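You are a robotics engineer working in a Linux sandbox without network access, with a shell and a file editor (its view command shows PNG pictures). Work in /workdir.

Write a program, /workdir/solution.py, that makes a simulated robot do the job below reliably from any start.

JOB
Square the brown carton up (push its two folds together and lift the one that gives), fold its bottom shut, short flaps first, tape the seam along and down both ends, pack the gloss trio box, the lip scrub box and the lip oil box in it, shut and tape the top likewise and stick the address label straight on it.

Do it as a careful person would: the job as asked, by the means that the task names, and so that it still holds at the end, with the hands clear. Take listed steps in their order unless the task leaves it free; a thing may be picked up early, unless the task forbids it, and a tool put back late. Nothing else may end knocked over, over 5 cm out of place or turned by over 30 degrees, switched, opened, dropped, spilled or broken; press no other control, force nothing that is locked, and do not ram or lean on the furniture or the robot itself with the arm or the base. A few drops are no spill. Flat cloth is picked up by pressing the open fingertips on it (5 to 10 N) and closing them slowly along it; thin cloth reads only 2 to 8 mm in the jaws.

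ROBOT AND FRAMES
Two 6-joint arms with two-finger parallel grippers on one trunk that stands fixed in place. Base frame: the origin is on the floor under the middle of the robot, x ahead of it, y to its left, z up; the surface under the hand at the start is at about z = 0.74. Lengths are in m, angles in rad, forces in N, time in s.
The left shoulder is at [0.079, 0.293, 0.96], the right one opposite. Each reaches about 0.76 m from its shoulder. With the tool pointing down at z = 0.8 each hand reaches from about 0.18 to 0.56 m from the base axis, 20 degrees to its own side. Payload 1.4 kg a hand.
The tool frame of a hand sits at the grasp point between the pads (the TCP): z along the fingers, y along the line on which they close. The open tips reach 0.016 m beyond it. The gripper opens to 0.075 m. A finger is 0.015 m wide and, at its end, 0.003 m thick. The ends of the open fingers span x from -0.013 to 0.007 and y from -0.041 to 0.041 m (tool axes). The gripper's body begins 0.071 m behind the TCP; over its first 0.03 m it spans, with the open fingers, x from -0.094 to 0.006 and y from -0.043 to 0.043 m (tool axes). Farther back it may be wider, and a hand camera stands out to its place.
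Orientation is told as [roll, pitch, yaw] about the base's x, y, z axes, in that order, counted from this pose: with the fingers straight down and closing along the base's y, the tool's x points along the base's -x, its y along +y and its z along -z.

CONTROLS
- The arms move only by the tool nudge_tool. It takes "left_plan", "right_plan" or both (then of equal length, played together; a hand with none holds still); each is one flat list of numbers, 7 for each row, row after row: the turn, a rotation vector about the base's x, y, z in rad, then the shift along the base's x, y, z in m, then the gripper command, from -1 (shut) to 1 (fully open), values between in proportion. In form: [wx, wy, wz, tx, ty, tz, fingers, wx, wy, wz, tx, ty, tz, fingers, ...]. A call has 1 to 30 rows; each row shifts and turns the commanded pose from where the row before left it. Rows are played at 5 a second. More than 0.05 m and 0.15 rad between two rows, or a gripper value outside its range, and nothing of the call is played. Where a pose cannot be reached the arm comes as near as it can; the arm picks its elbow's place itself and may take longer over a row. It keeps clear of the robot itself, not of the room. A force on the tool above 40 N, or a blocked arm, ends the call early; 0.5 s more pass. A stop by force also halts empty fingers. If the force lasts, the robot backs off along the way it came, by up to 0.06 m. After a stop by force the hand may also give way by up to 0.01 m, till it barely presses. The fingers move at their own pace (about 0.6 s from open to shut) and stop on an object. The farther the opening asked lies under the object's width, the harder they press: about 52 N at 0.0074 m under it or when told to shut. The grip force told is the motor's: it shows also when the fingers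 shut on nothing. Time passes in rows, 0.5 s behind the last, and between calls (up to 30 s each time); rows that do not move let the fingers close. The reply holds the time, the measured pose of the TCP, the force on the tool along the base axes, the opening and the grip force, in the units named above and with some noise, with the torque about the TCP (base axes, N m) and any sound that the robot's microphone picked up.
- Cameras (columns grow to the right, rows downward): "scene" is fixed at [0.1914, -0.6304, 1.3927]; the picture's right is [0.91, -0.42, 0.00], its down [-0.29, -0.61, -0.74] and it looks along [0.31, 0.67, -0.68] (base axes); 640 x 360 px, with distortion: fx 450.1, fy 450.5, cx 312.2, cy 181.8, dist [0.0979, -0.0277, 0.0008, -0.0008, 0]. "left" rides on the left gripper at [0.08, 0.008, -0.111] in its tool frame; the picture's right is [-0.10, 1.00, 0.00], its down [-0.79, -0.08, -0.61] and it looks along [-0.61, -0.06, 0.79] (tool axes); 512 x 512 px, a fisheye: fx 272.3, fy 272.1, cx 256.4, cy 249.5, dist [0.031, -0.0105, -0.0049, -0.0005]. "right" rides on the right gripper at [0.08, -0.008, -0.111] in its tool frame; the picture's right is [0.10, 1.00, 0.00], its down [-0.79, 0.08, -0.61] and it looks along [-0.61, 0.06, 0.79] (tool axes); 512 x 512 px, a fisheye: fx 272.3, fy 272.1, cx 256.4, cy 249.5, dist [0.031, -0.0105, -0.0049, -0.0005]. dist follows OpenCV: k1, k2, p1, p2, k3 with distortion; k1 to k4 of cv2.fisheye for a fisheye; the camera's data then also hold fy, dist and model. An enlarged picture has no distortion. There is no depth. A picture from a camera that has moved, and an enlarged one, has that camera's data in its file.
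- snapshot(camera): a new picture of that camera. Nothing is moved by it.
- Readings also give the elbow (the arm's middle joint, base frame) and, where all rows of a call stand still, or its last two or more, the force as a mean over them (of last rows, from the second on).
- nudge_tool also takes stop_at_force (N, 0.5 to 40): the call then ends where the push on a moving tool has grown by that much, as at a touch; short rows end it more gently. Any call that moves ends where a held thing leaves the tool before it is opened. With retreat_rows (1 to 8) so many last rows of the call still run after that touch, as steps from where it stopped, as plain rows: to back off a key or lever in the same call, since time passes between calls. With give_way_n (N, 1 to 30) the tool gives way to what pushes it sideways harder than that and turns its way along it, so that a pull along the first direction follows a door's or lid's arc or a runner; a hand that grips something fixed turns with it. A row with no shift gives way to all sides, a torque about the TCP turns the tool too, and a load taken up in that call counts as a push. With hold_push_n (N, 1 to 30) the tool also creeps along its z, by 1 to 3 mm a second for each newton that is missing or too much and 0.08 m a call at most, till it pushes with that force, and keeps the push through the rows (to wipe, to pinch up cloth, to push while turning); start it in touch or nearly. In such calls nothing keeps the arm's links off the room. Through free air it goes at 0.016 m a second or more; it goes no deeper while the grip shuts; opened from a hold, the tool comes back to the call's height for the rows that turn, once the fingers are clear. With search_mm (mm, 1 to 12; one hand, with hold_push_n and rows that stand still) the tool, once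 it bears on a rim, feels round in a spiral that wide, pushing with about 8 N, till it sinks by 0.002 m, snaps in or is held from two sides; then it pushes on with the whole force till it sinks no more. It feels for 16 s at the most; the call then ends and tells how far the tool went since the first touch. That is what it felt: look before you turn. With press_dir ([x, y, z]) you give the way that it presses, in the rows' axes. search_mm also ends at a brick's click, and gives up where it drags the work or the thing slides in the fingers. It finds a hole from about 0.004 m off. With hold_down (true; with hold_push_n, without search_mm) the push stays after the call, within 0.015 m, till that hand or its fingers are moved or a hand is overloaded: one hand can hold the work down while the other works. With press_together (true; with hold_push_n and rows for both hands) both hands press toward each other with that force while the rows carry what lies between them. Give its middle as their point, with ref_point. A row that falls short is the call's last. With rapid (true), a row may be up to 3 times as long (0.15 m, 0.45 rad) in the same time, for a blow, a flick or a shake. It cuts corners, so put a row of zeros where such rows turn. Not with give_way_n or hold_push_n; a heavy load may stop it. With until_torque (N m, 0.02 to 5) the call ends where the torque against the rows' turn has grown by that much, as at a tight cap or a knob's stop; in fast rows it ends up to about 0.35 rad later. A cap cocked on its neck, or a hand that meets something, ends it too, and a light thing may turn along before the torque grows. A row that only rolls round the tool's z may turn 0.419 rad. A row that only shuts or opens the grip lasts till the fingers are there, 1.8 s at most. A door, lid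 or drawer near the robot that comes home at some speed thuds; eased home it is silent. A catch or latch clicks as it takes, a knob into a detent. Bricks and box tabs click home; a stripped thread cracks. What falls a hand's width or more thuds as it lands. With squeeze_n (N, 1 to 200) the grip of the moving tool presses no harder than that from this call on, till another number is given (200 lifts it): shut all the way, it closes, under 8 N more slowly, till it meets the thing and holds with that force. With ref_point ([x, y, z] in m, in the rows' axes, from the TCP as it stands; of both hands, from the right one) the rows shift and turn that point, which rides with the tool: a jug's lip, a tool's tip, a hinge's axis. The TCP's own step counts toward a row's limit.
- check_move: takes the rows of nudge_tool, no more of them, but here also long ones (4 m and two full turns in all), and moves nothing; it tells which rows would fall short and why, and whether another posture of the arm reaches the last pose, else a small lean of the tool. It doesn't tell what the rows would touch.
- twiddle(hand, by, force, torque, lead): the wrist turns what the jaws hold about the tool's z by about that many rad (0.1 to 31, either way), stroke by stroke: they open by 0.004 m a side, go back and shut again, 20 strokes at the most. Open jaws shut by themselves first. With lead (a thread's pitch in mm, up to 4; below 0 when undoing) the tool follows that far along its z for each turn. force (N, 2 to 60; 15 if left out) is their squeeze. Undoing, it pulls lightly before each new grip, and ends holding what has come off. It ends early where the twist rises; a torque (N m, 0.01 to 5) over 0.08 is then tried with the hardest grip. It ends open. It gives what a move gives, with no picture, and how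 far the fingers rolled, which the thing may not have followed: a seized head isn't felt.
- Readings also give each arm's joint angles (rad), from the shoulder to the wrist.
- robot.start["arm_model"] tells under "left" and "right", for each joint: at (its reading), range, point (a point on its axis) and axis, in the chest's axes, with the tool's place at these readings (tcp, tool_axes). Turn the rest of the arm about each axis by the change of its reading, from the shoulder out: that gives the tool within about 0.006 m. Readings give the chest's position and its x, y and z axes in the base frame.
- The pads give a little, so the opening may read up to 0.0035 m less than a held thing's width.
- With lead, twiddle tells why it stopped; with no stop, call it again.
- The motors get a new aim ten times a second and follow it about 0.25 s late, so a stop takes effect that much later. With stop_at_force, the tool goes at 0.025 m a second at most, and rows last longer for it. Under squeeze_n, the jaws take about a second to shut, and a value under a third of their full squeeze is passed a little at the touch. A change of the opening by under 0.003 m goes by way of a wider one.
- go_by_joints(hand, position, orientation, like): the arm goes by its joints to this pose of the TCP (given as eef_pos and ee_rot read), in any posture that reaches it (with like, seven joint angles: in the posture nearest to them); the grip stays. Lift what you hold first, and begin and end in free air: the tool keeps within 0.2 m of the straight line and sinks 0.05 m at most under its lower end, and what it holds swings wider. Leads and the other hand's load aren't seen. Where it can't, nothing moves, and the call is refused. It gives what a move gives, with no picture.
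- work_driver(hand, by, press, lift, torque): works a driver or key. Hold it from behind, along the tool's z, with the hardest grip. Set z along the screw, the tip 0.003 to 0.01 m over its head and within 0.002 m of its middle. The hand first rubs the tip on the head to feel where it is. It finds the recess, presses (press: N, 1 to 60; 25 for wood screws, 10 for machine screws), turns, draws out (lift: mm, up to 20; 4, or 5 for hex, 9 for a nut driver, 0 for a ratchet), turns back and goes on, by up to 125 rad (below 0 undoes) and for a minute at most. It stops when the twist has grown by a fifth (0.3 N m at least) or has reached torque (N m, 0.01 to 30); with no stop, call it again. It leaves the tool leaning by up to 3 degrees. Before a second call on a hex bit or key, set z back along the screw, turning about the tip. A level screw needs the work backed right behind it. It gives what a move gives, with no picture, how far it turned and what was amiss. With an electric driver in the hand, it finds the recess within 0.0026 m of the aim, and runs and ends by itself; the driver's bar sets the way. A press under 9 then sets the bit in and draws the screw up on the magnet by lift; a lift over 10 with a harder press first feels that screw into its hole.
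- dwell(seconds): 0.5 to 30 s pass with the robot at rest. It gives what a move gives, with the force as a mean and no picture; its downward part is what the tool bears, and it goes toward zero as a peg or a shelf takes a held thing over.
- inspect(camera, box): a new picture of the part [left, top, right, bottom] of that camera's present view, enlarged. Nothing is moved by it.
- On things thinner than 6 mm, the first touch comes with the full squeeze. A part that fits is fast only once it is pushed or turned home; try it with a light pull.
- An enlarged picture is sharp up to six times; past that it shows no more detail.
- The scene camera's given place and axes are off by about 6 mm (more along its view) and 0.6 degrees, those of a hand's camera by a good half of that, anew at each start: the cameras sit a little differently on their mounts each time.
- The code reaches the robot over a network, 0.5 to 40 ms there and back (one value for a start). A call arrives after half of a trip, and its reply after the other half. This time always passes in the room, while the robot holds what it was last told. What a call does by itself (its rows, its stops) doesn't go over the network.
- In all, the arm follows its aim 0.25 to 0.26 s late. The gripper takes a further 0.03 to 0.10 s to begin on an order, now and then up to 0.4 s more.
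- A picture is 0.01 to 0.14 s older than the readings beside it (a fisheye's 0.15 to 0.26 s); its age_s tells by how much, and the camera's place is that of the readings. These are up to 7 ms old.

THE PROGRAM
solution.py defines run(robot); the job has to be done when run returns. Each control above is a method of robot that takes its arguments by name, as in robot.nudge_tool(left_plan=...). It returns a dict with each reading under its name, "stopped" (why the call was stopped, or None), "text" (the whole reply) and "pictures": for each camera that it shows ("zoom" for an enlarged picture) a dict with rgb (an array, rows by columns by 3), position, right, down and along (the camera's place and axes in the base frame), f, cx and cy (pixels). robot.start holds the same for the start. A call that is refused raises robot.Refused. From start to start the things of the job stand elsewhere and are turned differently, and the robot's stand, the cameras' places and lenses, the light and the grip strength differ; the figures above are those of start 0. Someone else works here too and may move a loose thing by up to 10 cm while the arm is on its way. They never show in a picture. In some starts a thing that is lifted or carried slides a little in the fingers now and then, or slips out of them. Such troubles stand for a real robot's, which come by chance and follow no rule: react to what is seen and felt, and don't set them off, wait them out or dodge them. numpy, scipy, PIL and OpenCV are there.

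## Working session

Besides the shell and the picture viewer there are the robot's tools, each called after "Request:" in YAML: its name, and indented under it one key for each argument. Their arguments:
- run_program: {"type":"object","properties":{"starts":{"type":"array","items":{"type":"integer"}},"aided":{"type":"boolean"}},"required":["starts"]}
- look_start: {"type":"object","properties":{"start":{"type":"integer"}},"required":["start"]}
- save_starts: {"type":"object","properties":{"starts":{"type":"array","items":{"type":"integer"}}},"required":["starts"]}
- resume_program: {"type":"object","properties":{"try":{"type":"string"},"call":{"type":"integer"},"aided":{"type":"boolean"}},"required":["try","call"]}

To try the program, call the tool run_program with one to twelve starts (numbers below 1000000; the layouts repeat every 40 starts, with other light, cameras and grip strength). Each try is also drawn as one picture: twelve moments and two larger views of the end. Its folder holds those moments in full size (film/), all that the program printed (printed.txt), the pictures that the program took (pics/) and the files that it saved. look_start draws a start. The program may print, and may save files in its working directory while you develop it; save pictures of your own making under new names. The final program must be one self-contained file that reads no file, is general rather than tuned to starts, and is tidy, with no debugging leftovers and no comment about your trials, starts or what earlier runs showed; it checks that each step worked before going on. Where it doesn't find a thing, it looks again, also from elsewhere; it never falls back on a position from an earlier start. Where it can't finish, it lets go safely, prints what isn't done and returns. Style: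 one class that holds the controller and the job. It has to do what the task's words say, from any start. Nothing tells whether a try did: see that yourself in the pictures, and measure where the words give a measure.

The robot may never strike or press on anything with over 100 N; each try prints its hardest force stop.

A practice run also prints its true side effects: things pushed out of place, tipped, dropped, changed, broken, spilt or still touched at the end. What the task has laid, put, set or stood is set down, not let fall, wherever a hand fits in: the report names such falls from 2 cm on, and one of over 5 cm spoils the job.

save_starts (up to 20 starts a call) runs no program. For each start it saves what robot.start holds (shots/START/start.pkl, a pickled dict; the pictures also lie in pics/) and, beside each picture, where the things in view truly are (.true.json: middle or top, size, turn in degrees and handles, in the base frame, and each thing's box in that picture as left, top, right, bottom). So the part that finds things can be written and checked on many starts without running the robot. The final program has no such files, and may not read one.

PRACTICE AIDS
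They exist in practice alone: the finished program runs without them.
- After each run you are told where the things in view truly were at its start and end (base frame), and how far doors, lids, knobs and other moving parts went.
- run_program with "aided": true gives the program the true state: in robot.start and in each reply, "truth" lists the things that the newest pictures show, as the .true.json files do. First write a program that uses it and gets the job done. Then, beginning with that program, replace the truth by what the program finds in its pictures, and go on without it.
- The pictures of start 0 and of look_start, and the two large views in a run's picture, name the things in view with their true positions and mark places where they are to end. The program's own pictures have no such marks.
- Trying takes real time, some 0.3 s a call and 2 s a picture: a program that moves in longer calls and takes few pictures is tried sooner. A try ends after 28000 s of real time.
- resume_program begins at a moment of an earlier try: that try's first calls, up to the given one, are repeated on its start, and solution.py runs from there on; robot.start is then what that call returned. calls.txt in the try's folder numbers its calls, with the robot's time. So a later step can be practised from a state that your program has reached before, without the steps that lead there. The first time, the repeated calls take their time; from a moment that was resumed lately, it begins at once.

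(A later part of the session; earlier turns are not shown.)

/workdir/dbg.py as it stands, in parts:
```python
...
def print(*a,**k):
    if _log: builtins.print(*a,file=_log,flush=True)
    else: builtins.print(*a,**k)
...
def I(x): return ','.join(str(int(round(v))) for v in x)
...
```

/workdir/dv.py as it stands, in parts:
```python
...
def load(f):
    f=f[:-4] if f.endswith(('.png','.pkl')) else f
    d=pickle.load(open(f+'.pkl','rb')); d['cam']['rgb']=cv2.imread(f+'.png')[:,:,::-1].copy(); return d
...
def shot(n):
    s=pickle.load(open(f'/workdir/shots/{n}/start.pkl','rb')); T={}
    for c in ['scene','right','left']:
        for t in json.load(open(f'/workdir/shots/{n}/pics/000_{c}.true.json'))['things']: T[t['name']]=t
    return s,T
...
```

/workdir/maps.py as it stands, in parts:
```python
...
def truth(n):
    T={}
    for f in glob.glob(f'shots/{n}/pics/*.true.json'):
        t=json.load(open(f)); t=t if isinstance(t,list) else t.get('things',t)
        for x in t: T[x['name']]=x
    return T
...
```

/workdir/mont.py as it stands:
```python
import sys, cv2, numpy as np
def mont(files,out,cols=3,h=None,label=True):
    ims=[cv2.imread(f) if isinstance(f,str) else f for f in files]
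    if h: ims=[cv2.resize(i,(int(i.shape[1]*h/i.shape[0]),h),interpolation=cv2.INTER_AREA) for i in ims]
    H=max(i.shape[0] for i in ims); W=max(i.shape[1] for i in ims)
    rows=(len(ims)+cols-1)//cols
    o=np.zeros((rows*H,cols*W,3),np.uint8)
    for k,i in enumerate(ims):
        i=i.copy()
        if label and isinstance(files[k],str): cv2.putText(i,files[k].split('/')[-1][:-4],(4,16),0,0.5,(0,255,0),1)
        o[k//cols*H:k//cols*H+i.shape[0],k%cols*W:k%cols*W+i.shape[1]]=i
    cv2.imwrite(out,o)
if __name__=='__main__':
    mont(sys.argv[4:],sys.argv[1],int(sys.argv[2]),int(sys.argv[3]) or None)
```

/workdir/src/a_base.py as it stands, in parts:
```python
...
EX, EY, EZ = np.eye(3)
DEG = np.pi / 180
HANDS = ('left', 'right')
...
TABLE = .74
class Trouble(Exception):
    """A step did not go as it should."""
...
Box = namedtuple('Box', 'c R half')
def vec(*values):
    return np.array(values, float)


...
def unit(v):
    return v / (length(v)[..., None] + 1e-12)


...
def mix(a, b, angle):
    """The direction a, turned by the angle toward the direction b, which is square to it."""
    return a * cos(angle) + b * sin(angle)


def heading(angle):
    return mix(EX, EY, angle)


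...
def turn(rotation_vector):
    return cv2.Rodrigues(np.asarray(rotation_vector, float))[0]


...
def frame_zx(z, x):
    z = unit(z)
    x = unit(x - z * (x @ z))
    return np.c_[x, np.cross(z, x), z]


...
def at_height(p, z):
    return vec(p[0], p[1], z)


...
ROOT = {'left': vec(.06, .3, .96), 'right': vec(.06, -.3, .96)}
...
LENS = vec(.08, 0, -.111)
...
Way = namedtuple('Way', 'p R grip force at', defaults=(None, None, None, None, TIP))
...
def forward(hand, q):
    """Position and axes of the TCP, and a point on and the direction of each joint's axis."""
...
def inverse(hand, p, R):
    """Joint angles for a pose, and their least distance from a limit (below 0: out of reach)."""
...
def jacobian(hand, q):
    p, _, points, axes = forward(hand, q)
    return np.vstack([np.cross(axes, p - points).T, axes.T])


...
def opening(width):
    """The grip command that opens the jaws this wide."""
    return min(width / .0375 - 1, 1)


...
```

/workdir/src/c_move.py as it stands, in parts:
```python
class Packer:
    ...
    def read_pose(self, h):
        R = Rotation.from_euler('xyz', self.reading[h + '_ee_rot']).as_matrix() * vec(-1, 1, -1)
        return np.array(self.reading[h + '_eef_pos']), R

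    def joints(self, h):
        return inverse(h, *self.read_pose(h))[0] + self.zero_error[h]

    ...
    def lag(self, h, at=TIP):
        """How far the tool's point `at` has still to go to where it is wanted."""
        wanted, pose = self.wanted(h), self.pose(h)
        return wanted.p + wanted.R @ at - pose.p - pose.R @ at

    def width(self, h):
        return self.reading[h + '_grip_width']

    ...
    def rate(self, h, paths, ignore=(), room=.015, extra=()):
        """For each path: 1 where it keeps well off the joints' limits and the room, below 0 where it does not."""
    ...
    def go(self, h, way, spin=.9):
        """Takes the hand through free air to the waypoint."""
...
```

View /workdir/v/m.png

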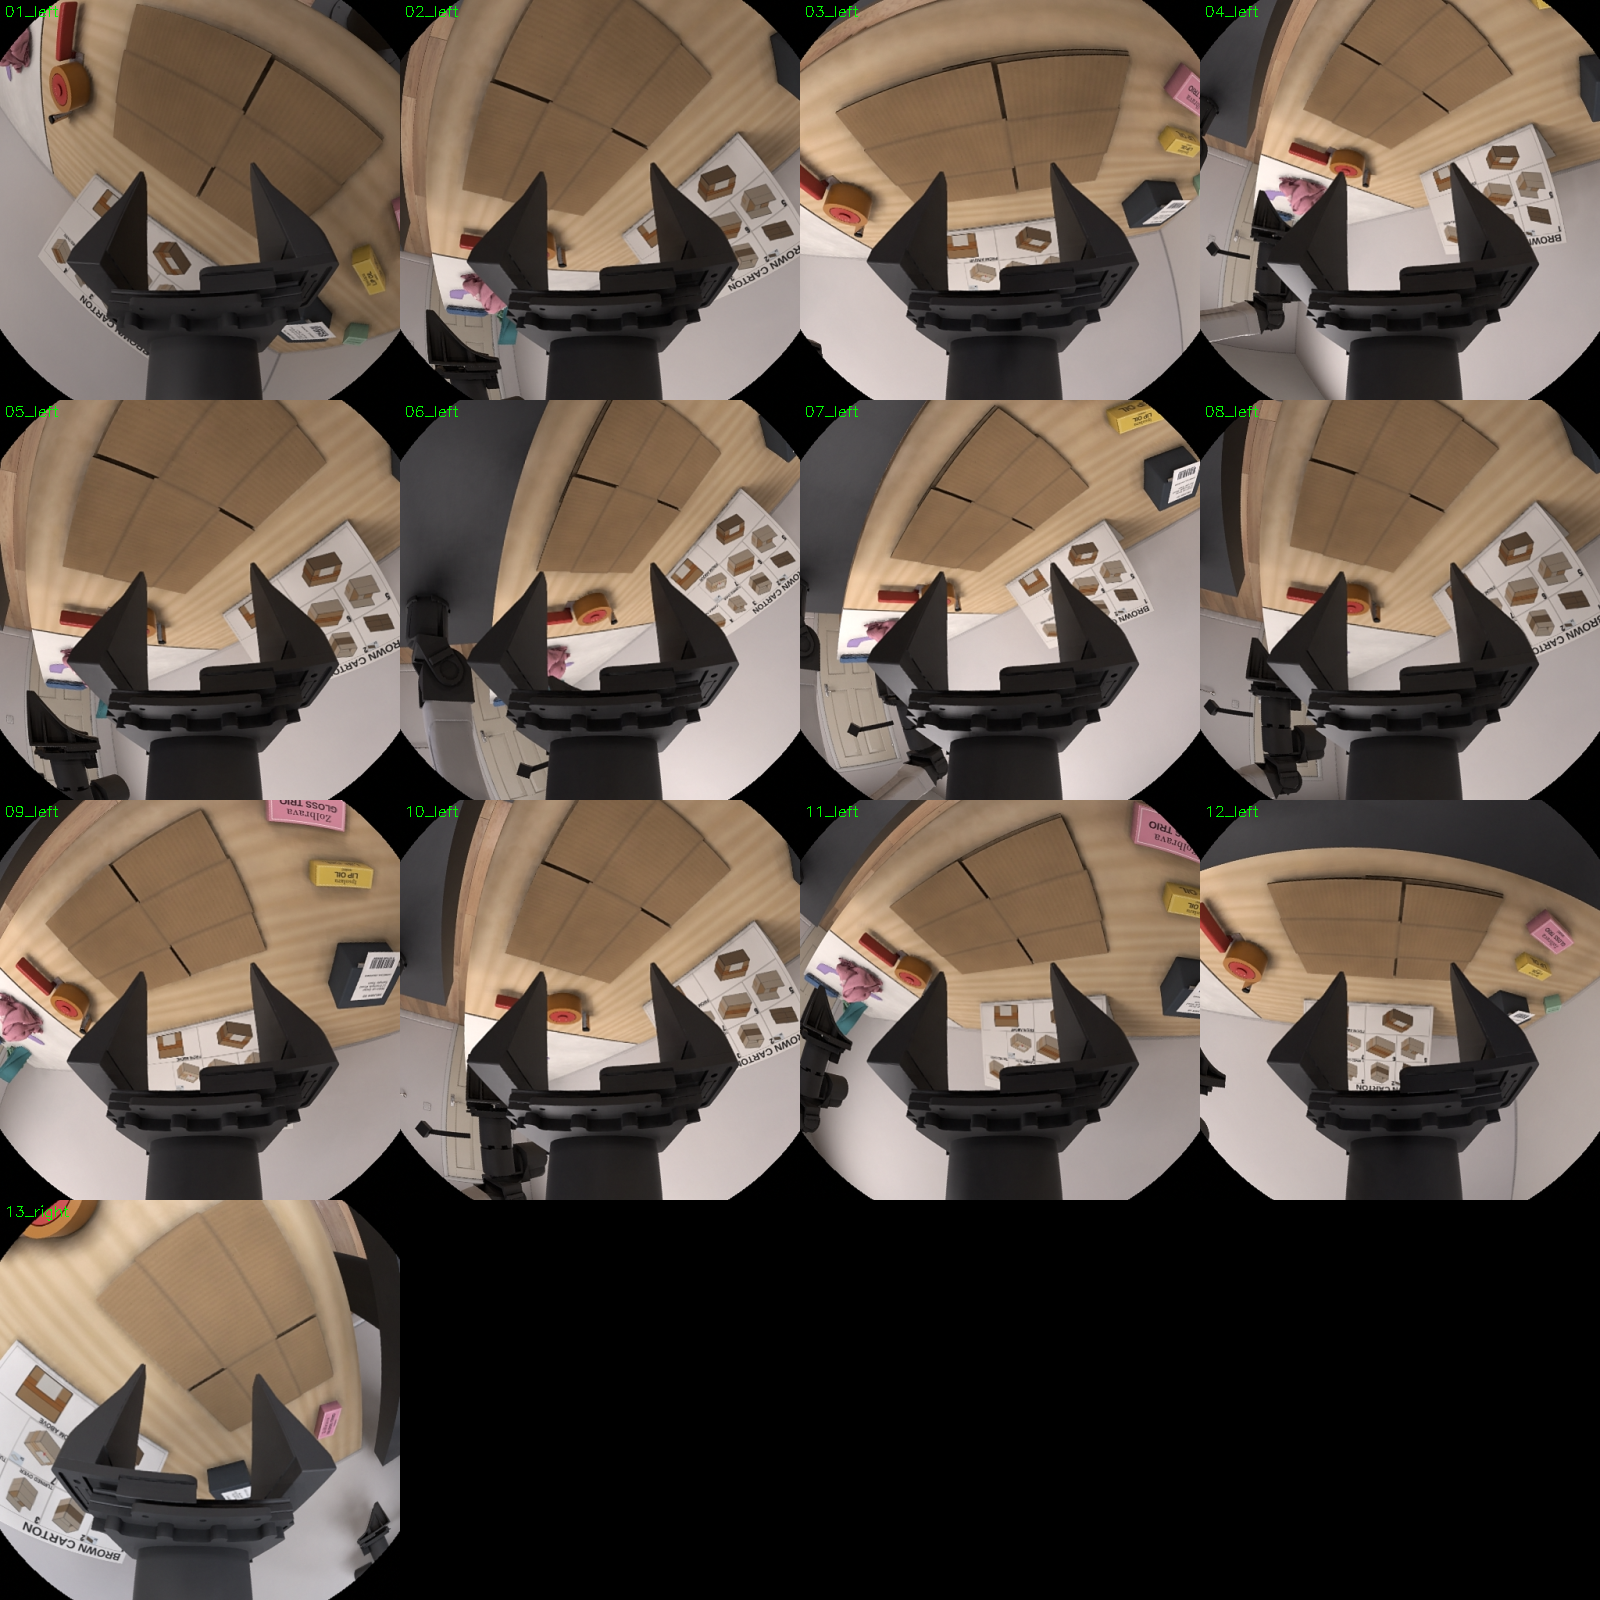

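```bash
cd /workdir; python3 - <<'E'
from dv import *
for n in range(40):
    s,T=shot(n)
    f=lambda k:(f"{T[k]['centre'][0]:.2f},{T[k]['centre'][1]:5.2f},{T[k]['yaw']:4.0f}" if k in T else ' '*15)
    print(f'{n:2d}',*[f(k)+' |' for k in ('brown carton','label feeder','carton leaflet','red tape gun')], I(np.array(s['left_eef_pos'])*100),I(np.array(s['right_eef_pos'])*100), I(np.array(s['pictures']['scene']['position'])*100))
print({k:(v if k!='rgb' else v.shape) for k,v in s['pictures']['left'].items()})
print([k for k in s])
E
ls runs/042_start26/pics | wc -l; wc -l runs/042_start26/calls.txt; tail -5 runs/042_start26/calls.txt | cut -c1-200; ls runs/042_start26/pics | tail; sed -n 140,175p lib3.py
```

```text
 0 0.45,-0.05, -96 | 0.62, 0.27, -55 |                 |                 | 35,19,95 27,-5,95 19,-63,139
 1 0.48,-0.19, -53 | 0.66, 0.09, -99 |                 |                 | 31,12,96 31,-12,98 34,-66,158
 2                 | 0.56, 0.22, -78 |                 |                 | 31,12,96 28,-19,102 26,-79,139
 3 0.43,-0.19, -63 | 0.51, 0.10, -94 |                 |                 | 27,5,96 28,-17,99 35,-82,142
 4 0.47,-0.09, -60 |                 |                 |                 | 34,20,95 31,-11,99 50,-71,147
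 5                 |                 |                 | 0.43,-0.48,   5 | 32,10,98 35,-19,95 34,-79,135
 6 0.40,-0.25,-152 | 0.64,-0.15,-131 |                 |                 | 29,41,95 28,-18,101 -87,-44,207
 7 0.44,-0.11, -62 | 0.62, 0.17, -86 |                 |                 | 31,12,96 31,-12,98 2,-68,132
 8 0.41,-0.22,-119 | 0.57, 0.13, -79 |                 |                 | 32,10,98 30,-15,101 25,-74,154
 9 0.41,-0.19,-106 | 0.65,-0.14,-135 | 0.55,-0.55,-134 |                 | 29,42,95 32,-23,99 -45,-17,199
10 0.39,-0.07, -89 |                 |                 |                 | 29,17,100 26,-8,100 24,-71,148
11                 |                 |                 |                 | 32,9,96 35,-19,96 32,-79,151
12                 | 0.56, 0.08, -78 |                 |                 | 32,10,96 31,-11,95 4,-57,148
13 0.34,-0.08,-121 | 0.51, 0.16,-117 |                 |                 | 36,23,95 27,-2,96 -23,-112,192
14                 |                 |                 |                 | 32,8,96 36,-17,95 -14,-79,173
15 0.33,-0.10,-110 | 0.51, 0.14, -96 |                 |                 | 35,18,96 27,-6,99 36,-67,148
16                 | 0.72, 0.12,-106 |                 |                 | 35,19,95 26,-9,102 53,-77,140
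17                 |                 |                 |                 | 26,8,99 31,-12,99 34,-74,147
18 0.49,-0.16, -79 | 0.66, 0.15, -78 |                 |                 | 32,9,96 31,-12,96 -6,-87,161
19 0.41,-0.14, -84 | 0.61, 0.09, -91 |                 |                 | 31,12,96 32,-10,96 -26,-100,200
20 0.41,-0.14, -65 | 0.60, 0.18, -73 |                 |                 | 35,18,96 31,-11,96 37,-79,137
21                 |                 |                 |                 | 33,9,96 38,-20,96 12,-68,139
22 0.47,-0.03,-103 | 0.67, 0.22, -94 |                 |                 | 35,20,95 27,-4,98 6,-52,140
23                 |                 |                 |                 | 26,8,102 31,-13,96 35,-64,158
24 0.46,-0.19, -95 |                 |                 |                 | 32,10,95 37,-20,96 19,-77,140
25                 | 0.66, 0.20, -99 |                 |                 | 35,20,96 30,-15,100 -3,-113,201
26 0.43,-0.12,-101 | 0.60, 0.16,-103 |                 |                 | 34,20,95 32,-10,96 -1,-94,163
27 0.44,-0.23, -83 |                 |                 |                 | 27,6,100 37,-25,96 7,-76,138
28                 | 0.61, 0.12,-105 |                 |                 | 32,9,96 30,-14,99 11,-58,148
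29 0.52,-0.14, -93 | 0.56, 0.22, -85 |                 |                 | 37,25,95 31,-13,98 -13,-57,190
30 0.42,-0.19, -62 |                 |                 |                 | 26,7,99 36,-21,95 22,-106,164
31 0.41,-0.17, -83 |                 |                 |                 | 26,7,100 30,-13,95 7,-70,136
32 0.43,-0.18, -88 | 0.62, 0.14,-108 |                 |                 | 31,11,96 30,-14,99 9,-62,150
33                 | 0.67, 0.18, -90 |                 |                 | 32,10,96 35,-18,95 56,-76,148
34 0.45,-0.05, -90 | 0.60, 0.21, -90 |                 |                 | 35,19,95 31,-11,96 28,-68,135
35 0.44,-0.18,-115 | 0.62, 0.09, -91 |                 |                 | 31,13,96 30,-15,100 15,-80,136
36                 |                 |                 |                 | 31,14,96 35,-17,95 22,-97,169
37 0.41,-0.12, -71 |                 |                 |                 | 32,11,99 31,-13,95 21,-69,142
38                 |                 |                 |                 | 31,13,96 31,-12,95 7,-99,160
39                 | 0.61, 0.07,-119 |                 |                 | 31,12,96 29,-16,101 9,-65,149
{'position': array([0.2272, 0.1333, 1.066 ]), 'right': array([ 0.1118,  0.9936, -0.0151]), 'down': array([ 0.783 , -0.0786,  0.6171]), 'along': array([ 0.6119, -0.0808, -0.7868]), 'f': 272.3, 'cx': 256.4, 'cy': 249.5, 'fy': 272.1, 'dist': array([ 0.031 , -0.0105, -0.0049, -0.0005]), 'model': 'fisheye', 'age_s': 0.243, 'rgb': (512, 512, 3)}
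['stopped', 'text', 'time_s', 'left_eef_pos', 'left_ee_rot', 'left_force', 'left_moment', 'left_grip_width', 'left_grasp_force', 'left_joint angles', 'left_elbow', 'right_eef_pos', 'right_ee_rot', 'right_force', 'right_moment', 'right_grip_width', 'right_grasp_force', 'right_joint angles', 'right_elbow', 'chest position', 'chest axes', 'pictures', 'arm_model']
24
192 runs/042_start26/calls.txt
188 363.8 s nudge_tool
189 363.8 s inspect
190 366.0 s nudge_tool
191 366.0 s inspect
192 366.0 s snapshot
232_zoom.json
232_zoom.png
234_zoom.json
234_zoom.png
237_zoom.json
237_zoom.png
239_zoom.json
239_zoom.png
240_left.json
240_left.png
                    if d < best[0]: best = (d, f, k[0], v)
            print('restored', best[:3])
            if best[1]:
                st = pickle.loads(best[3]); st['now'] = {h: Step(*v) for h, v in st['now'].items()}; st['room'] = {k: Box(*v) for k, v in st['room'].items()}
                s.__dict__.update(st); s.take(robot.start)
    def key(s): return (round(s.last['time_s'], 1), *np.round(s.last['left_eef_pos'], 3), *np.round(s.last['right_eef_pos'], 3))
    def save(s):
        st = {k: getattr(s, k) for k in ('cmd', 'bias', 'load', 'held', 'mem', 'truth')}
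        pickle.dump({k: v for k, v in s.last.items() if k != 'pictures'}, open('end.pkl', 'wb'))
        st['now'] = {h: tuple(v) for h, v in s.now.items()}; st['room'] = {k: tuple(v) for k, v in s.room.items()}
        s.saved[s.key()] = pickle.dumps(st); pickle.dump(s.saved, open('states3.pkl', 'wb'))
    def wait(s, t): s.take(s.r.dwell(seconds=t)); s.save()
    def sync(s, h):
        s.cmd[h] = s.pose(h); s.now[h] = Step(s.q(h), np.zeros(6), np.zeros(6), s.now[h].g)
    def take(s, r):
        if 'left_eef_pos' in r: s.last = r
        for t in r.get('truth', []) or []: s.truth[t['name']] = t
        return r
    def pose(s, h): return np.array(s.last[h+'_eef_pos']), ori(*s.last[h+'_ee_rot'])
    def want(s, h): return W(*fk(h, s.now[h].q)[:2])
    def lag(s, h, at=TIP):
        w = s.want(h); p, R = s.pose(h); return w.p+w.R @ at-p-R @ at
    def q(s, h): return ik(h, *s.pose(h))[0]
    def force(s, h): return np.array(s.last[h+'_force'])
    def aim(s, h, st):
        m, at = s.load[h]; R = fk(h, st.q)[1]
        tau = jacobian(h, st.q).T @ (st.wrench+m*np.r_[EZ, np.cross(R @ at, EZ)])
        return fk(h, np.clip(st.q+s.bias[h]+FRIC*st.way+tau/KP, LIMITS[:, 0]+.005, LIMITS[:, 1]-.005))[:2]
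    def trim(s, h, free=(), at=TIP, gain=.7):
        """Makes up for what the joints trail by, but not for a trail of the point `at` along the directions `free`."""
        st = s.now[h]; e = st.q-s.q(h)
        if len(free):
            J = jacobian(h, st.q); N = np.array(free) @ (J[:3]+np.cross(J[3:].T, fk(h, st.q)[1] @ at).T)
            e = e-(N/KP).T @ np.linalg.solve((N/KP) @ N.T, N @ e)
        s.bias[h] = np.clip(s.bias[h]+gain*e, -8*D*A(.5, .5, .5, 1.5, 1.5, 1.5), 8*D*A(.5, .5, .5, 1.5, 1.5, 1.5))
        s.now[h] = st._replace(way=np.clip(st.way+e/(.4*D), -1, 1))
```

```bash
cd /workdir
cat > src/b_vision.py <<'E'


# ---------------------------------------------------------------- seeing

Camera = namedtuple('Camera', 'p R lens')
# A hand camera's picture (logarithmic colours) with both arms' joint readings and grips.
View = namedtuple('View', 'hand q grip mount lens image')
# Points along edges, the stretch that each stands for, the way to the edge's bright side, and its kind.
Edges = namedtuple('Edges', 'points steps sides kinds')
STEP, LINE, ANY = range(3)
GAZE = frame_zx(vec(-.3, 0, 1), EX)


def project(camera, points):
    fx, fy, cx, cy, *dist = camera.lens
    x, y, z = np.moveaxis((points - camera.p) @ camera.R, -1, 0)
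    r = np.hypot(x, y) + 1e-12
    angle = np.arctan2(r, z)
    scale = angle * np.polyval([*dist[::-1], 1], angle ** 2) / r
    return np.stack([cx + fx * x * scale, cy + fy * y * scale], -1)


def camera_of(view, zero_error, mount_error):
    p, R = forward(view.hand, view.q[view.hand] + zero_error)[:2]
    return Camera(p + R @ (view.mount.p + mount_error[:3]), R @ turn(mount_error[3:]) @ view.mount.R, view.lens)


def colours(image, pixels):
    flat = pixels.reshape(len(pixels), -1, 2).astype(np.float32)
    found = cv2.remap(image, flat[..., 0], flat[..., 1], cv2.INTER_LINEAR, borderValue=(np.nan,) * 3)
    return found.reshape(*pixels.shape[:-1], 3)


def gaze_at(target, direction, distance, up):
    """The waypoint from which a hand's camera has the target in the clear part of its picture."""
    R = frame_zx(direction, up) @ GAZE.T
    return Way(target - unit(direction) * distance - R @ LENS, R, 1)
E
cat > src/d_see.py <<'E'

    # ------------------------------------------------------------ looking

    def view_of(self, h):
        picture, (p, R) = self.reading['pictures'][h], self.read_pose(h)
        mount = Way((picture['position'] - p) @ R, R.T @ np.c_[picture['right'], picture['down'], picture['along']])
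        return View(h, {k: self.joints(k) - self.zero_error[k] for k in HANDS},
                    {k: opening(self.width(k)) for k in HANDS}, mount,
                    [picture[k] for k in ('f', 'fy', 'cx', 'cy')] + list(picture['dist']),
                    np.log(picture['rgb'].astype(np.float32) + 8))

    def snap(self, h):
        self.reading = {**self.reading, **self.robot.snapshot(camera=h)}
        return self.view_of(h)

    def camera(self, view):
        return camera_of(view, self.zero_error[view.hand], self.mount_error[view.hand])

    def perch(self, h, azimuth, pitch, radius=.26, z=1.02):
        """A waypoint high over the near part of the table; the azimuth counts outward."""
        out = heading(azimuth if h == 'left' else -azimuth)
        return Way(at_height(ROOT[h] + out * radius, z), frame_zx(mix(-EZ, out, pitch), -out), 1)

    def rest(self, h):
        self.go(h, self.perch(h, 5, 15))

    def overview(self):
        views = []
        for h in HANDS:
            for posture in ((-45, 22), (-30, -3, .24, .98), (20, 0, .24, .98), (10, 22)):
                self.go(h, self.perch(h, *posture))
                views.append(self.snap(h))
        return views

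    def gauge_ways(self, h, centre, count=5):
        """Views of the centre from postures that differ as much as they can."""
        ways = [gaze_at(centre, mix(-EZ, heading(a), lean), distance, heading(b))
                for a, b, lean, distance in self.rng.uniform((0, 0, 0, .24), (360, 360, 48, .34), (1500, 4))]
        ways = [way for way, score in zip(ways, self.rate(h, [[way] for way in ways], room=.05)) if score > .6]
        if len(ways) < count:
            raise Trouble(f'the {h} camera cannot be brought over the carton')
        q = [inverse(h, way.p, way.R)[0] for way in ways]
        J = np.array([np.c_[jacobian(h, x), np.eye(6)[:, :2] * .5] for x in q]) * vec(10, 10, 10, 3, 3, 3)[:, None]
        known, last, chosen = np.eye(8), self.target[h].q, []
        for _ in range(count):
            gains = known + np.swapaxes(J, 1, 2) @ J
            best = np.argmax(np.linalg.slogdet(gains)[1] - .4 * np.abs(q - last).max(1))
            known, last = gains[best], q[best]
            chosen.append(ways[best])
        return chosen
E
cat > src/z_dev.py <<'E'


# ================================================================ development shim (not in the final program)
import builtins, pickle, sys, os, glob, time, traceback
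np.set_printoptions(precision=4, suppress=True, linewidth=200)
LOG = None
def log(*a):
    builtins.print(*a, file=LOG, flush=True)
def I(x): return ','.join(str(int(round(v))) for v in np.ravel(x))
def plain(x):
    if isinstance(x, tuple) and hasattr(x, '_fields'): return {'__nt': type(x).__name__, 'v': [plain(v) for v in x]}
    if isinstance(x, dict): return {k: plain(v) for k, v in x.items()}
    if isinstance(x, (list, tuple)): return type(x)(plain(v) for v in x)
    return x
def unplain(x):
    if isinstance(x, dict) and '__nt' in x: return globals()[x['__nt']](*[unplain(v) for v in x['v']])
    if isinstance(x, dict): return {k: unplain(v) for k, v in x.items()}
    if isinstance(x, (list, tuple)): return type(x)(unplain(v) for v in x)
    return x
def caller(skip=()):
    f = sys._getframe(2); names = []
    while f and len(names) < 2:
        if f.f_code.co_name not in ('play', 'move', 'go', 'snap', 'view_of', 'attempt', '<lambda>') + skip: names.append(f'{f.f_code.co_name}:{f.f_lineno}')
        f = f.f_back
    return names[0]
class Spy:
    def __init__(s, robot): s.r, s.n, s.truth, s.start, s.Refused = robot, 0, {}, robot.start, robot.Refused; s.take(robot.start)
    def take(s, reply):
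        for t in reply.get('truth') or []: s.truth[t['name']] = t
        s.fresh = reply.get('truth') or []
        return reply
    def __getattr__(s, name):
        def call(**k):
            s.n += 1
            return s.take(getattr(s.r, name)(**k))
        return call
class Dev(Packer):
    def __init__(s, robot):
        super().__init__(Spy(robot)); s.pics = 0
    def view_of(s, h):
        v = super().view_of(h); s.pics += 1; name = f'{s.pics:03d}_{h[0]}'
        cv2.imwrite(name + '.png', s.reading['pictures'][h]['rgb'][:, :, ::-1])
        pickle.dump(plain(dict(view=v._replace(image=None), truth=s.robot.truth, fresh=s.robot.fresh, side=s.target[h].side, state=s.state(), where=caller())), open(name + '.pkl', 'wb'))
        return v
    def state(s): return {k: v for k, v in s.__dict__.items() if k not in ('robot', 'reading', 'rng', 'pics')}
E
cat > src/x_survey.py <<'E'
def run(robot):
    global LOG
    LOG = open('log.txt', 'w'); t0 = time.time()
    s = Dev(robot)
    for h in HANDS: s.view_of(h)
    s.room['far'] = Box(vec(.8, -.35, .85), np.eye(3), vec(.22, .5, .16)); s.room['side'] = Box(vec(.6, -.8, .85), np.eye(3), vec(.22, .27, .16))
    s.room['low'] = Box(vec(.6, 0, .74), np.eye(3), vec(.45, 1, .08))
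    s.overview()
    for h in HANDS:
        for box in ([0, 0, 200, 200], [156, 0, 356, 200], [312, 0, 512, 200], [0, 130, 200, 330], [312, 130, 512, 330])[:5 * (h == 'right')]: s.robot.inspect(camera=h, box=box)
    T = s.robot.truth; log(sorted(T))
    t = T.get('brown carton')
    if t:
        c = at_height(t['centre'], TABLE) + heading(t['yaw']) * .08
        for h in HANDS[::-1]:
            for way in s.gauge_ways(h, c, 6):
                s.go(h, way); s.snap(h); log(h, I(s.joints(h) / DEG), I(s.lag(h) * 1e3))
            s.rest(h)
    pickle.dump(T, open('truth.pkl', 'wb')); log('real', time.time() - t0, 'sim', s.reading['time_s'], 'at', t0)
E
cat src/a_base.py src/b_vision.py src/c_move.py src/d_see.py src/z_dev.py src/x_survey.py > solution.py
cat > fake.py <<'E'
import numpy as np
from scipy.spatial.transform import Rotation as Rot
R0=np.diag([-1.,1,-1])
class Fake:
    class Refused(Exception): pass
    def __init__(s,st): s.start=st; s.st=dict(st); s.st.update(text='',stopped=None); s.n=0
    def nudge_tool(s,left_plan=None,right_plan=None,**k):
        s.st=dict(s.st); s.n+=1
        for h,pl in (('left',left_plan),('right',right_plan)):
            if pl is None: continue
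            rows=np.reshape(pl,(-1,7)); assert len(rows)<=30 and np.linalg.norm(rows[:,:3],axis=1).max()<=.15 and np.linalg.norm(rows[:,3:6],axis=1).max()<=.05 and np.abs(rows[:,6]).max()<=1
            p=np.array(s.st[h+'_eef_pos']); R=Rot.from_euler('xyz',s.st[h+'_ee_rot']).as_matrix()@R0
            for r in rows: R=Rot.from_rotvec(r[:3]).as_matrix()@R; p=p+r[3:6]
            s.st[h+'_eef_pos']=list(p); s.st[h+'_ee_rot']=list(Rot.from_matrix(R@R0).as_euler('xyz')); s.st[h+'_grip_width']=max((rows[-1,6]+1)*.0375,0)
        s.st['time_s']+=len(rows)*.2+.5
        return s.st
    def dwell(s,seconds): s.st=dict(s.st); s.st['time_s']+=seconds; return s.st
    def snapshot(s,camera): return s.st
    def inspect(s,camera,box): return s.st
E
mkdir -p /tmp/dry; cd /tmp/dry; python3 - <<'E'
import sys,pickle,json,time; sys.path.insert(0,'/workdir')
from fake import Fake
G={'__name__':'sol'}; exec(compile(open('/workdir/solution.py').read(),'solution.py','exec'),G)
for n in (0,1,6,9,13,27,29):
    st=pickle.load(open(f'/workdir/shots/{n}/start.pkl','rb')); st['truth']=[t for c in ('scene','left','right') for t in json.load(open(f'/workdir/shots/{n}/pics/000_{c}.true.json'))['things']]
    G['run'](Fake(st)); print(n,open('log.txt').read()[-700:] if n==0 else open('log.txt').read()[-70:])
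E
```

```text
0  top flap', 'brown carton inside', 'brown carton left bottom flap', 'brown carton left top flap', 'brown carton left wall', 'brown carton right bottom flap', 'brown carton right wall', 'gloss trio box', 'label feeder', 'lip oil box', 'lip scrub box']
right 44,55,62,76,110,-69 1,0,3
right -10,33,99,51,48,2 2,0,8
right 69,22,124,35,138,-71 2,2,6
right 69,22,124,35,138,-71 2,2,6
right 69,22,124,35,138,-71 2,2,6
right -10,33,99,51,48,2 2,0,8
left -56,64,33,68,81,29 2,-2,7
left -25,28,110,15,122,-73 5,-8,17
left -72,57,52,61,51,24 2,-1,4
left -72,57,52,61,51,24 2,-1,4
left -72,57,52,61,51,24 2,-1,4
left -72,57,52,61,51,24 2,-1,4
real 3.9388880729675293 sim 73.10000000000001 at 1797878132.7676942
Traceback (most recent call last):
  File "<stdin>", line 6, in <module>
  File "solution.py", line 572, in run
    for way in s.gauge_ways(h, c, 6):
               ~~~~~~~~~~~~^^^^^^^^^
  File "solution.py", line 502, in gauge_ways
    raise Trouble(f'the {h} camera cannot be brought over the carton')
sol.Trouble: the left camera cannot be brought over the carton
```

```bash
cd /workdir; python3 - <<'E'
s=open('src/d_see.py').read()
s=s.replace("self.rng.uniform((0, 0, 0, .24), (360, 360, 48, .34), (1500, 4))]","self.rng.uniform((0, 0, 0, .25), (360, 360, 52, .4), (4000, 4))]")
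s=s.replace("""        q = [inverse(h, way.p, way.R)[0] for way in ways]
""","""        q = np.array([inverse(h, way.p, way.R)[0] for way in ways])
""")
s=s.replace("""        known, last, chosen = np.eye(8), self.target[h].q, []
        for _ in range(count):
            gains = known + np.swapaxes(J, 1, 2) @ J
            best = np.argmax(np.linalg.slogdet(gains)[1] - .4 * np.abs(q - last).max(1))
            known, last = gains[best], q[best]
            chosen.append(ways[best])
        return chosen
""","""        known, chosen = np.eye(8), []
        for _ in range(count):
            gains = known + np.swapaxes(J, 1, 2) @ J
            chosen.append(np.argmax(np.linalg.slogdet(gains)[1] - 9 * np.isin(range(len(q)), chosen)))
            known = gains[chosen[-1]]
        return [ways[i] for i in sorted(chosen, key=lambda i: q[i, 5])]
""")
open('src/d_see.py','w').write(s)
E
cat src/a_base.py src/b_vision.py src/c_move.py src/d_see.py src/z_dev.py src/x_survey.py > solution.py
cd /tmp/dry; python3 - <<'E'
import sys,pickle,json,time; sys.path.insert(0,'/workdir')
from fake import Fake
G={'__name__':'sol'}; exec(compile(open('/workdir/solution.py').read(),'solution.py','exec'),G)
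for n in (0,1,6,9,13,27,29):
    st=pickle.load(open(f'/workdir/shots/{n}/start.pkl','rb')); st['truth']=[t for c in ('scene','left','right') for t in json.load(open(f'/workdir/shots/{n}/pics/000_{c}.true.json'))['things']]
    G['run'](Fake(st)); print(n,open('log.txt').read()[-470:] if n in(0,27) else open('log.txt').read()[-70:])
E
```

```text
0 p scrub box']
right 39,51,62,77,101,-72 1,0,4
right 75,26,101,67,137,-43 1,-1,-4
right 71,44,87,72,140,-21 -3,2,1
right -36,-3,150,28,33,32 0,0,-3
right -28,-5,146,24,40,58 -8,4,-6
right -16,39,95,62,47,86 1,-2,6
left -23,7,147,-18,125,-85 8,2,8
left -13,32,95,40,139,-82 -1,-2,3
left -42,68,28,73,93,-66 4,-2,9
left -71,64,48,62,57,85 3,8,8
left -74,4,132,6,58,93 4,3,-4
left -77,47,77,48,47,105 2,1,4
real 6.313107013702393 sim 74.80000000000001 at 1797878161.5344446

1 0
real 3.0176949501037598 sim 71.20000000000002 at 1797878167.8489928

6 9
real 7.3140528202056885 sim 80.80000000000001 at 1797878170.8821337

9 -7
real 7.801070928573608 sim 86.20000000000003 at 1797878178.2308476

13 7
real 10.537663698196411 sim 80.10000000000001 at 1797878186.0555286

27 x', 'lip scrub box']
right 29,-61,164,37,115,-94 -2,0,-2
right -4,39,69,77,81,-48 2,0,4
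right -60,34,105,71,39,-10 -1,-5,7
right 54,36,95,75,138,5 -4,-7,5
right 60,36,104,72,142,12 1,1,7
right -62,21,125,55,38,87 1,0,6
left -36,44,87,10,130,-98 1,7,2
left -49,23,116,-11,102,-97 1,1,-8
left -36,58,48,48,128,-80 0,-3,7
left -52,64,32,55,97,-63 3,-1,10
left -78,43,87,10,55,88 2,6,2
left -73,57,60,32,62,104 -2,-1,10
real 11.30498194694519 sim 87.4 at 1797878196.6538572

29 2,-7
real 7.062743186950684 sim 68.80000000000001 at 1797878208.17133
```

Request:
run_program:
  starts: [1,3,6,9,13,15,16,21,27,29,33,39]
  aided: true

```text
start 1: the program ran to its end; ended at 82 s after 47 calls; force stops 0; side effects: none; picture: runs/043_start1/film.png
truly, at the start (base frame, m): brown carton middle [0.484, -0.186, 0.742], turned -53.0 degrees; gloss trio box middle [0.476, 0.091, 0.753], turned -19.0 degrees; brown carton inside top [0.448, -0.213, 0.823], turned -53.0 degrees; lip scrub box middle [0.491, 0.247, 0.76], turned -56.0 degrees; lip oil box middle [0.536, 0.359, 0.756], turned -99.0 degrees; address label middle [0.639, 0.096, 0.815], turned -99.0 degrees; brown carton left bottom flap middle [0.396, -0.216, 0.748], turned to 0.0 degrees (shut 90.0, open 0.0); brown carton left wall middle [0.465, -0.162, 0.748], turned to 2.0 degrees (shut 90.0, open 0.0); brown carton front bottom flap middle [0.411, -0.242, 0.742], turned to 0.0 degrees (shut 90.0, open 0.0); brown carton left top flap middle [0.535, -0.109, 0.748], turned to 0.0 degrees (shut 90.0, open 0.0); brown carton front top flap middle [0.556, -0.131, 0.742], turned to 0.0 degrees (shut 90.0, open 0.0); brown carton back bottom flap middle [0.508, -0.369, 0.751], turned to 0.0 degrees (shut 90.0, open 0.0); brown carton back wall middle [0.581, -0.313, 0.751], turned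 to 178.0 degrees (shut 90.0, open 0.0); label feeder middle [0.664, 0.092, 0.777], turned -99.0 degrees; brown carton back top flap middle [0.653, -0.258, 0.751], turned to 0.0 degrees (shut 90.0, open 0.0)
truly, at the end (base frame, m): brown carton middle [0.484, -0.186, 0.742], turned -53.0 degrees; gloss trio box middle [0.476, 0.091, 0.753], turned -19.0 degrees; brown carton inside top [0.448, -0.213, 0.823], turned -53.0 degrees; lip scrub box middle [0.491, 0.247, 0.76], turned -56.0 degrees; lip oil box middle [0.536, 0.359, 0.756], turned -99.0 degrees; address label middle [0.639, 0.096, 0.815], turned -99.0 degrees; brown carton left bottom flap middle [0.396, -0.216, 0.748], turned to 0.0 degrees (shut 90.0, open 0.0); brown carton front bottom flap middle [0.411, -0.242, 0.742], turned to 0.0 degrees (shut 90.0, open 0.0); brown carton back bottom flap middle [0.508, -0.369, 0.751], turned to 0.0 degrees (shut 90.0, open 0.0); brown carton left wall middle [0.465, -0.162, 0.748], turned to 2.0 degrees (shut 90.0, open 0.0); brown carton back wall middle [0.581, -0.313, 0.751], turned to 178.0 degrees (shut 90.0, open 0.0); brown carton left top flap middle [0.535, -0.109, 0.748], turned to 0.0 degrees (shut 90.0, open 0.0); red tape gun middle [0.509, -0.567, 0.769], turned -5.0 degrees; brown carton front top flap middle [0.556, -0.131, 0.742], turned to 0.0 degrees (shut 90.0, open 0.0); brown carton back top flap middle [0.653, -0.258, 0.751], turned to 0.0 degrees (shut 90.0, open 0.0)
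truly, parts that move: brown carton left bottom flap turns from 90 (shut) to 0 (open) degrees: 0 at the start, 0 to 0 on the way, 0 at the end; brown carton left wall turns from 90 (shut) to 0 (open) degrees: 2 at the start, 2 to 2 on the way, 2 at the end; brown carton front bottom flap turns from 90 (shut) to 0 (open) degrees: 0 at the start, 0 to 0 on the way, 0 at the end; brown carton left top flap turns from 90 (shut) to 0 (open) degrees: 0 at the start, 0 to 0 on the way, 0 at the end; brown carton front top flap turns from 90 (shut) to 0 (open) degrees: 0 at the start, 0 to 0 on the way, 0 at the end; brown carton back bottom flap turns from 90 (shut) to 0 (open) degrees: 0 at the start, 0 to 0 on the way, 0 at the end; brown carton back wall turns from 90 (shut) to 0 (open) degrees: 178 at the start, 178 to 178 on the way, 178 at the end; brown carton back top flap turns from 90 (shut) to 0 (open) degrees: 0 at the start, 0 to 0 on the way, 0 at the end

start 3: the program ran to its end; ended at 82 s after 48 calls; force stops 0; side effects: none; picture: runs/043_start3/film.png
truly, at the start (base frame, m): brown carton middle [0.43, -0.187, 0.742], turned -63.0 degrees; gloss trio box middle [0.305, 0.0, 0.753], turned 30.0 degrees; brown carton inside top [0.391, -0.207, 0.823], turned -63.0 degrees; lip scrub box middle [0.507, 0.222, 0.76], turned 118.0 degrees; lip oil box middle [0.195, 0.151, 0.756], turned -105.0 degrees; address label middle [0.486, 0.099, 0.815], turned -94.0 degrees; brown carton left bottom flap middle [0.339, -0.2, 0.748], turned to 0.0 degrees (shut 90.0, open 0.0); brown carton front bottom flap middle [0.349, -0.229, 0.742], turned to 0.0 degrees (shut 90.0, open 0.0); brown carton left wall middle [0.417, -0.16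, 0.748], turned to 2.0 degrees (shut 90.0, open 0.0); label feeder middle [0.512, 0.097, 0.777], turned -94.0 degrees; brown carton left top flap middle [0.494, -0.12, 0.748], turned to 0.0 degrees (shut 90.0, open 0.0); brown carton back bottom flap middle [0.423, -0.371, 0.751], turned to 0.0 degrees (shut 90.0, open 0.0); brown carton front top flap middle [0.512, -0.145, 0.742], turned to 0.0 degrees (shut 90.0, open 0.0); brown carton back wall middle [0.504, -0.329, 0.751], turned to 178.0 degrees (shut 90.0, open 0.0); brown carton right bottom flap middle [0.44, -0.396, 0.745], turned to -0.0 degrees (shut 90.0, open 0.0); brown carton right wall middle [0.518, -0.356, 0.745], turned to 2.0 degrees (shut 90.0, open 0.0)
truly, at the end (base frame, m): brown carton middle [0.43, -0.187, 0.742], turned -63.0 degrees; gloss trio box middle [0.305, 0.0, 0.753], turned 30.0 degrees; brown carton inside top [0.391, -0.207, 0.823], turned -63.0 degrees; lip scrub box middle [0.507, 0.222, 0.76], turned 118.0 degrees; lip oil box middle [0.195, 0.151, 0.756], turned -105.0 degrees; address label middle [0.486, 0.099, 0.815], turned -94.0 degrees; brown carton back bottom flap middle [0.423, -0.371, 0.751], turned to 0.0 degrees (shut 90.0, open 0.0); brown carton front bottom flap middle [0.349, -0.229, 0.742], turned to 0.0 degrees (shut 90.0, open 0.0); brown carton left bottom flap middle [0.339, -0.2, 0.748], turned to 0.0 degrees (shut 90.0, open 0.0); brown carton right bottom flap middle [0.44, -0.396, 0.745], turned to -0.0 degrees (shut 90.0, open 0.0); brown carton back wall middle [0.504, -0.329, 0.751], turned to 178.0 degrees (shut 90.0, open 0.0); brown carton left wall middle [0.417, -0.16, 0.748], turned to 2.0 degrees (shut 90.0, open 0.0); brown carton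 right wall middle [0.518, -0.356, 0.745], turned to 2.0 degrees (shut 90.0, open 0.0); red tape gun middle [0.333, -0.558, 0.769], turned 9.0 degrees; brown carton back top flap middle [0.585, -0.287, 0.751], turned to 0.0 degrees (shut 90.0, open 0.0); brown carton left top flap middle [0.494, -0.12, 0.748], turned to 0.0 degrees (shut 90.0, open 0.0)
truly, parts that move: brown carton left bottom flap turns from 90 (shut) to 0 (open) degrees: 0 at the start, 0 to 0 on the way, 0 at the end; brown carton front bottom flap turns from 90 (shut) to 0 (open) degrees: 0 at the start, 0 to 0 on the way, 0 at the end; brown carton left wall turns from 90 (shut) to 0 (open) degrees: 2 at the start, 2 to 2 on the way, 2 at the end; brown carton left top flap turns from 90 (shut) to 0 (open) degrees: 0 at the start, 0 to 0 on the way, 0 at the end; brown carton back bottom flap turns from 90 (shut) to 0 (open) degrees: 0 at the start, 0 to 0 on the way, 0 at the end; brown carton front top flap turns from 90 (shut) to 0 (open) degrees: 0 at the start, 0 to 0 on the way, 0 at the end; brown carton back wall turns from 90 (shut) to 0 (open) degrees: 178 at the start, 178 to 178 on the way, 178 at the end; brown carton right bottom flap turns from 90 (shut) to 0 (open) degrees: -0 at the start, -0 to -0 on the way, -0 at the end

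start 6: the program crashed; ended at 51 s after 30 calls; force stops 0; side effects: none; picture: runs/043_start6/film.png
truly, at the start (base frame, m): brown carton middle [0.402, -0.25, 0.742], turned -152.0 degrees; gloss trio box middle [0.494, -0.018, 0.753], turned -98.0 degrees; brown carton inside top [0.381, -0.211, 0.823], turned -152.0 degrees; lip scrub box middle [0.534, 0.155, 0.76], turned -117.0 degrees; lip oil box middle [0.682, 0.016, 0.756], turned -44.0 degrees; address label middle [0.615, -0.132, 0.815], turned -131.0 degrees; brown carton back bottom flap middle [0.218, -0.246, 0.751], turned to 0.0 degrees (shut 90.0, open 0.0); brown carton front bottom flap middle [0.359, -0.17, 0.742], turned to 0.0 degrees (shut 90.0, open 0.0); brown carton left bottom flap middle [0.387, -0.159, 0.748], turned to 0.0 degrees (shut 90.0, open 0.0); brown carton right bottom flap middle [0.193, -0.263, 0.745], turned to -0.0 degrees (shut 90.0, open 0.0); brown carton back wall middle [0.261, -0.326, 0.751], turned to 178.0 degrees (shut 90.0, open 0.0); brown carton left wall middle [0.429, -0.236, 0.748], turned to 2.0 degrees (shut 90.0, open 0.0); brown carton back top flap middle [0.305, -0.406, 0.751], turned to 0.0 degrees (shut 90.0, open 0.0); brown carton front top flap middle [0.446, -0.33, 0.742], turned to 0.0 degrees (shut 90.0, open 0.0); brown carton left top flap middle [0.47, -0.312, 0.748], turned to 0.0 degrees (shut 90.0, open 0.0); label feeder middle [0.635, -0.149, 0.777], turned -131.0 degrees
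truly, at the end (base frame, m): gloss trio box middle [0.494, -0.018, 0.753], turned -98.0 degrees; brown carton inside top [0.381, -0.211, 0.823], turned -152.0 degrees; lip scrub box middle [0.534, 0.155, 0.76], turned -117.0 degrees; lip oil box middle [0.682, 0.016, 0.756], turned -44.0 degrees; address label middle [0.615, -0.132, 0.815], turned -131.0 degrees; brown carton back bottom flap middle [0.218, -0.246, 0.751], turned to 0.0 degrees (shut 90.0, open 0.0); brown carton back wall middle [0.261, -0.326, 0.751], turned to 178.0 degrees (shut 90.0, open 0.0); brown carton back top flap middle [0.305, -0.406, 0.751], turned to 0.0 degrees (shut 90.0, open 0.0); red tape gun middle [0.05, -0.506, 0.769], turned -24.0 degrees; brown carton front bottom flap middle [0.359, -0.17, 0.742], turned to 0.0 degrees (shut 90.0, open 0.0); brown carton left bottom flap middle [0.387, -0.159, 0.748], turned to 0.0 degrees (shut 90.0, open 0.0); brown carton left wall middle [0.429, -0.236, 0.748], turned to 2.0 degrees (shut 90.0, open 0.0); brown carton front top flap middle [0.446, -0.33, 0.742], turned to 0.0 degrees (shut 90.0, open 0.0); brown carton left top flap middle [0.47, -0.312, 0.748], turned to 0.0 degrees (shut 90.0, open 0.0)
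truly, parts that move: brown carton back bottom flap turns from 90 (shut) to 0 (open) degrees: 0 at the start, 0 to 0 on the way, 0 at the end; brown carton front bottom flap turns from 90 (shut) to 0 (open) degrees: 0 at the start, 0 to 0 on the way, 0 at the end; brown carton left bottom flap turns from 90 (shut) to 0 (open) degrees: 0 at the start, 0 to 0 on the way, 0 at the end; brown carton right bottom flap turns from 90 (shut) to 0 (open) degrees: -0 at the start, -0 to -0 on the way, -0 at the end; brown carton back wall turns from 90 (shut) to 0 (open) degrees: 178 at the start, 178 to 178 on the way, 178 at the end; brown carton left wall turns from 90 (shut) to 0 (open) degrees: 2 at the start, 2 to 2 on the way, 2 at the end; brown carton back top flap turns from 90 (shut) to 0 (open) degrees: 0 at the start, 0 to 0 on the way, 0 at the end; brown carton front top flap turns from 90 (shut) to 0 (open) degrees: 0 at the start, 0 to 0 on the way, 0 at the end
Traceback (most recent call last):
  File "solution.py", line 572, in run
    s.go(h, way); s.snap(h); log(h, I(s.joints(h) / DEG), I(s.lag(h) * 1e3))
    ~~~~^^^^^^^^
  File "solution.py", line 460, in go
    self.play(targets + targets[-1:])
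    ~~~~~~~~~^^^^^^^^^^^^^^^^^^^^^^^^
  File "solution.py", line 349, in play
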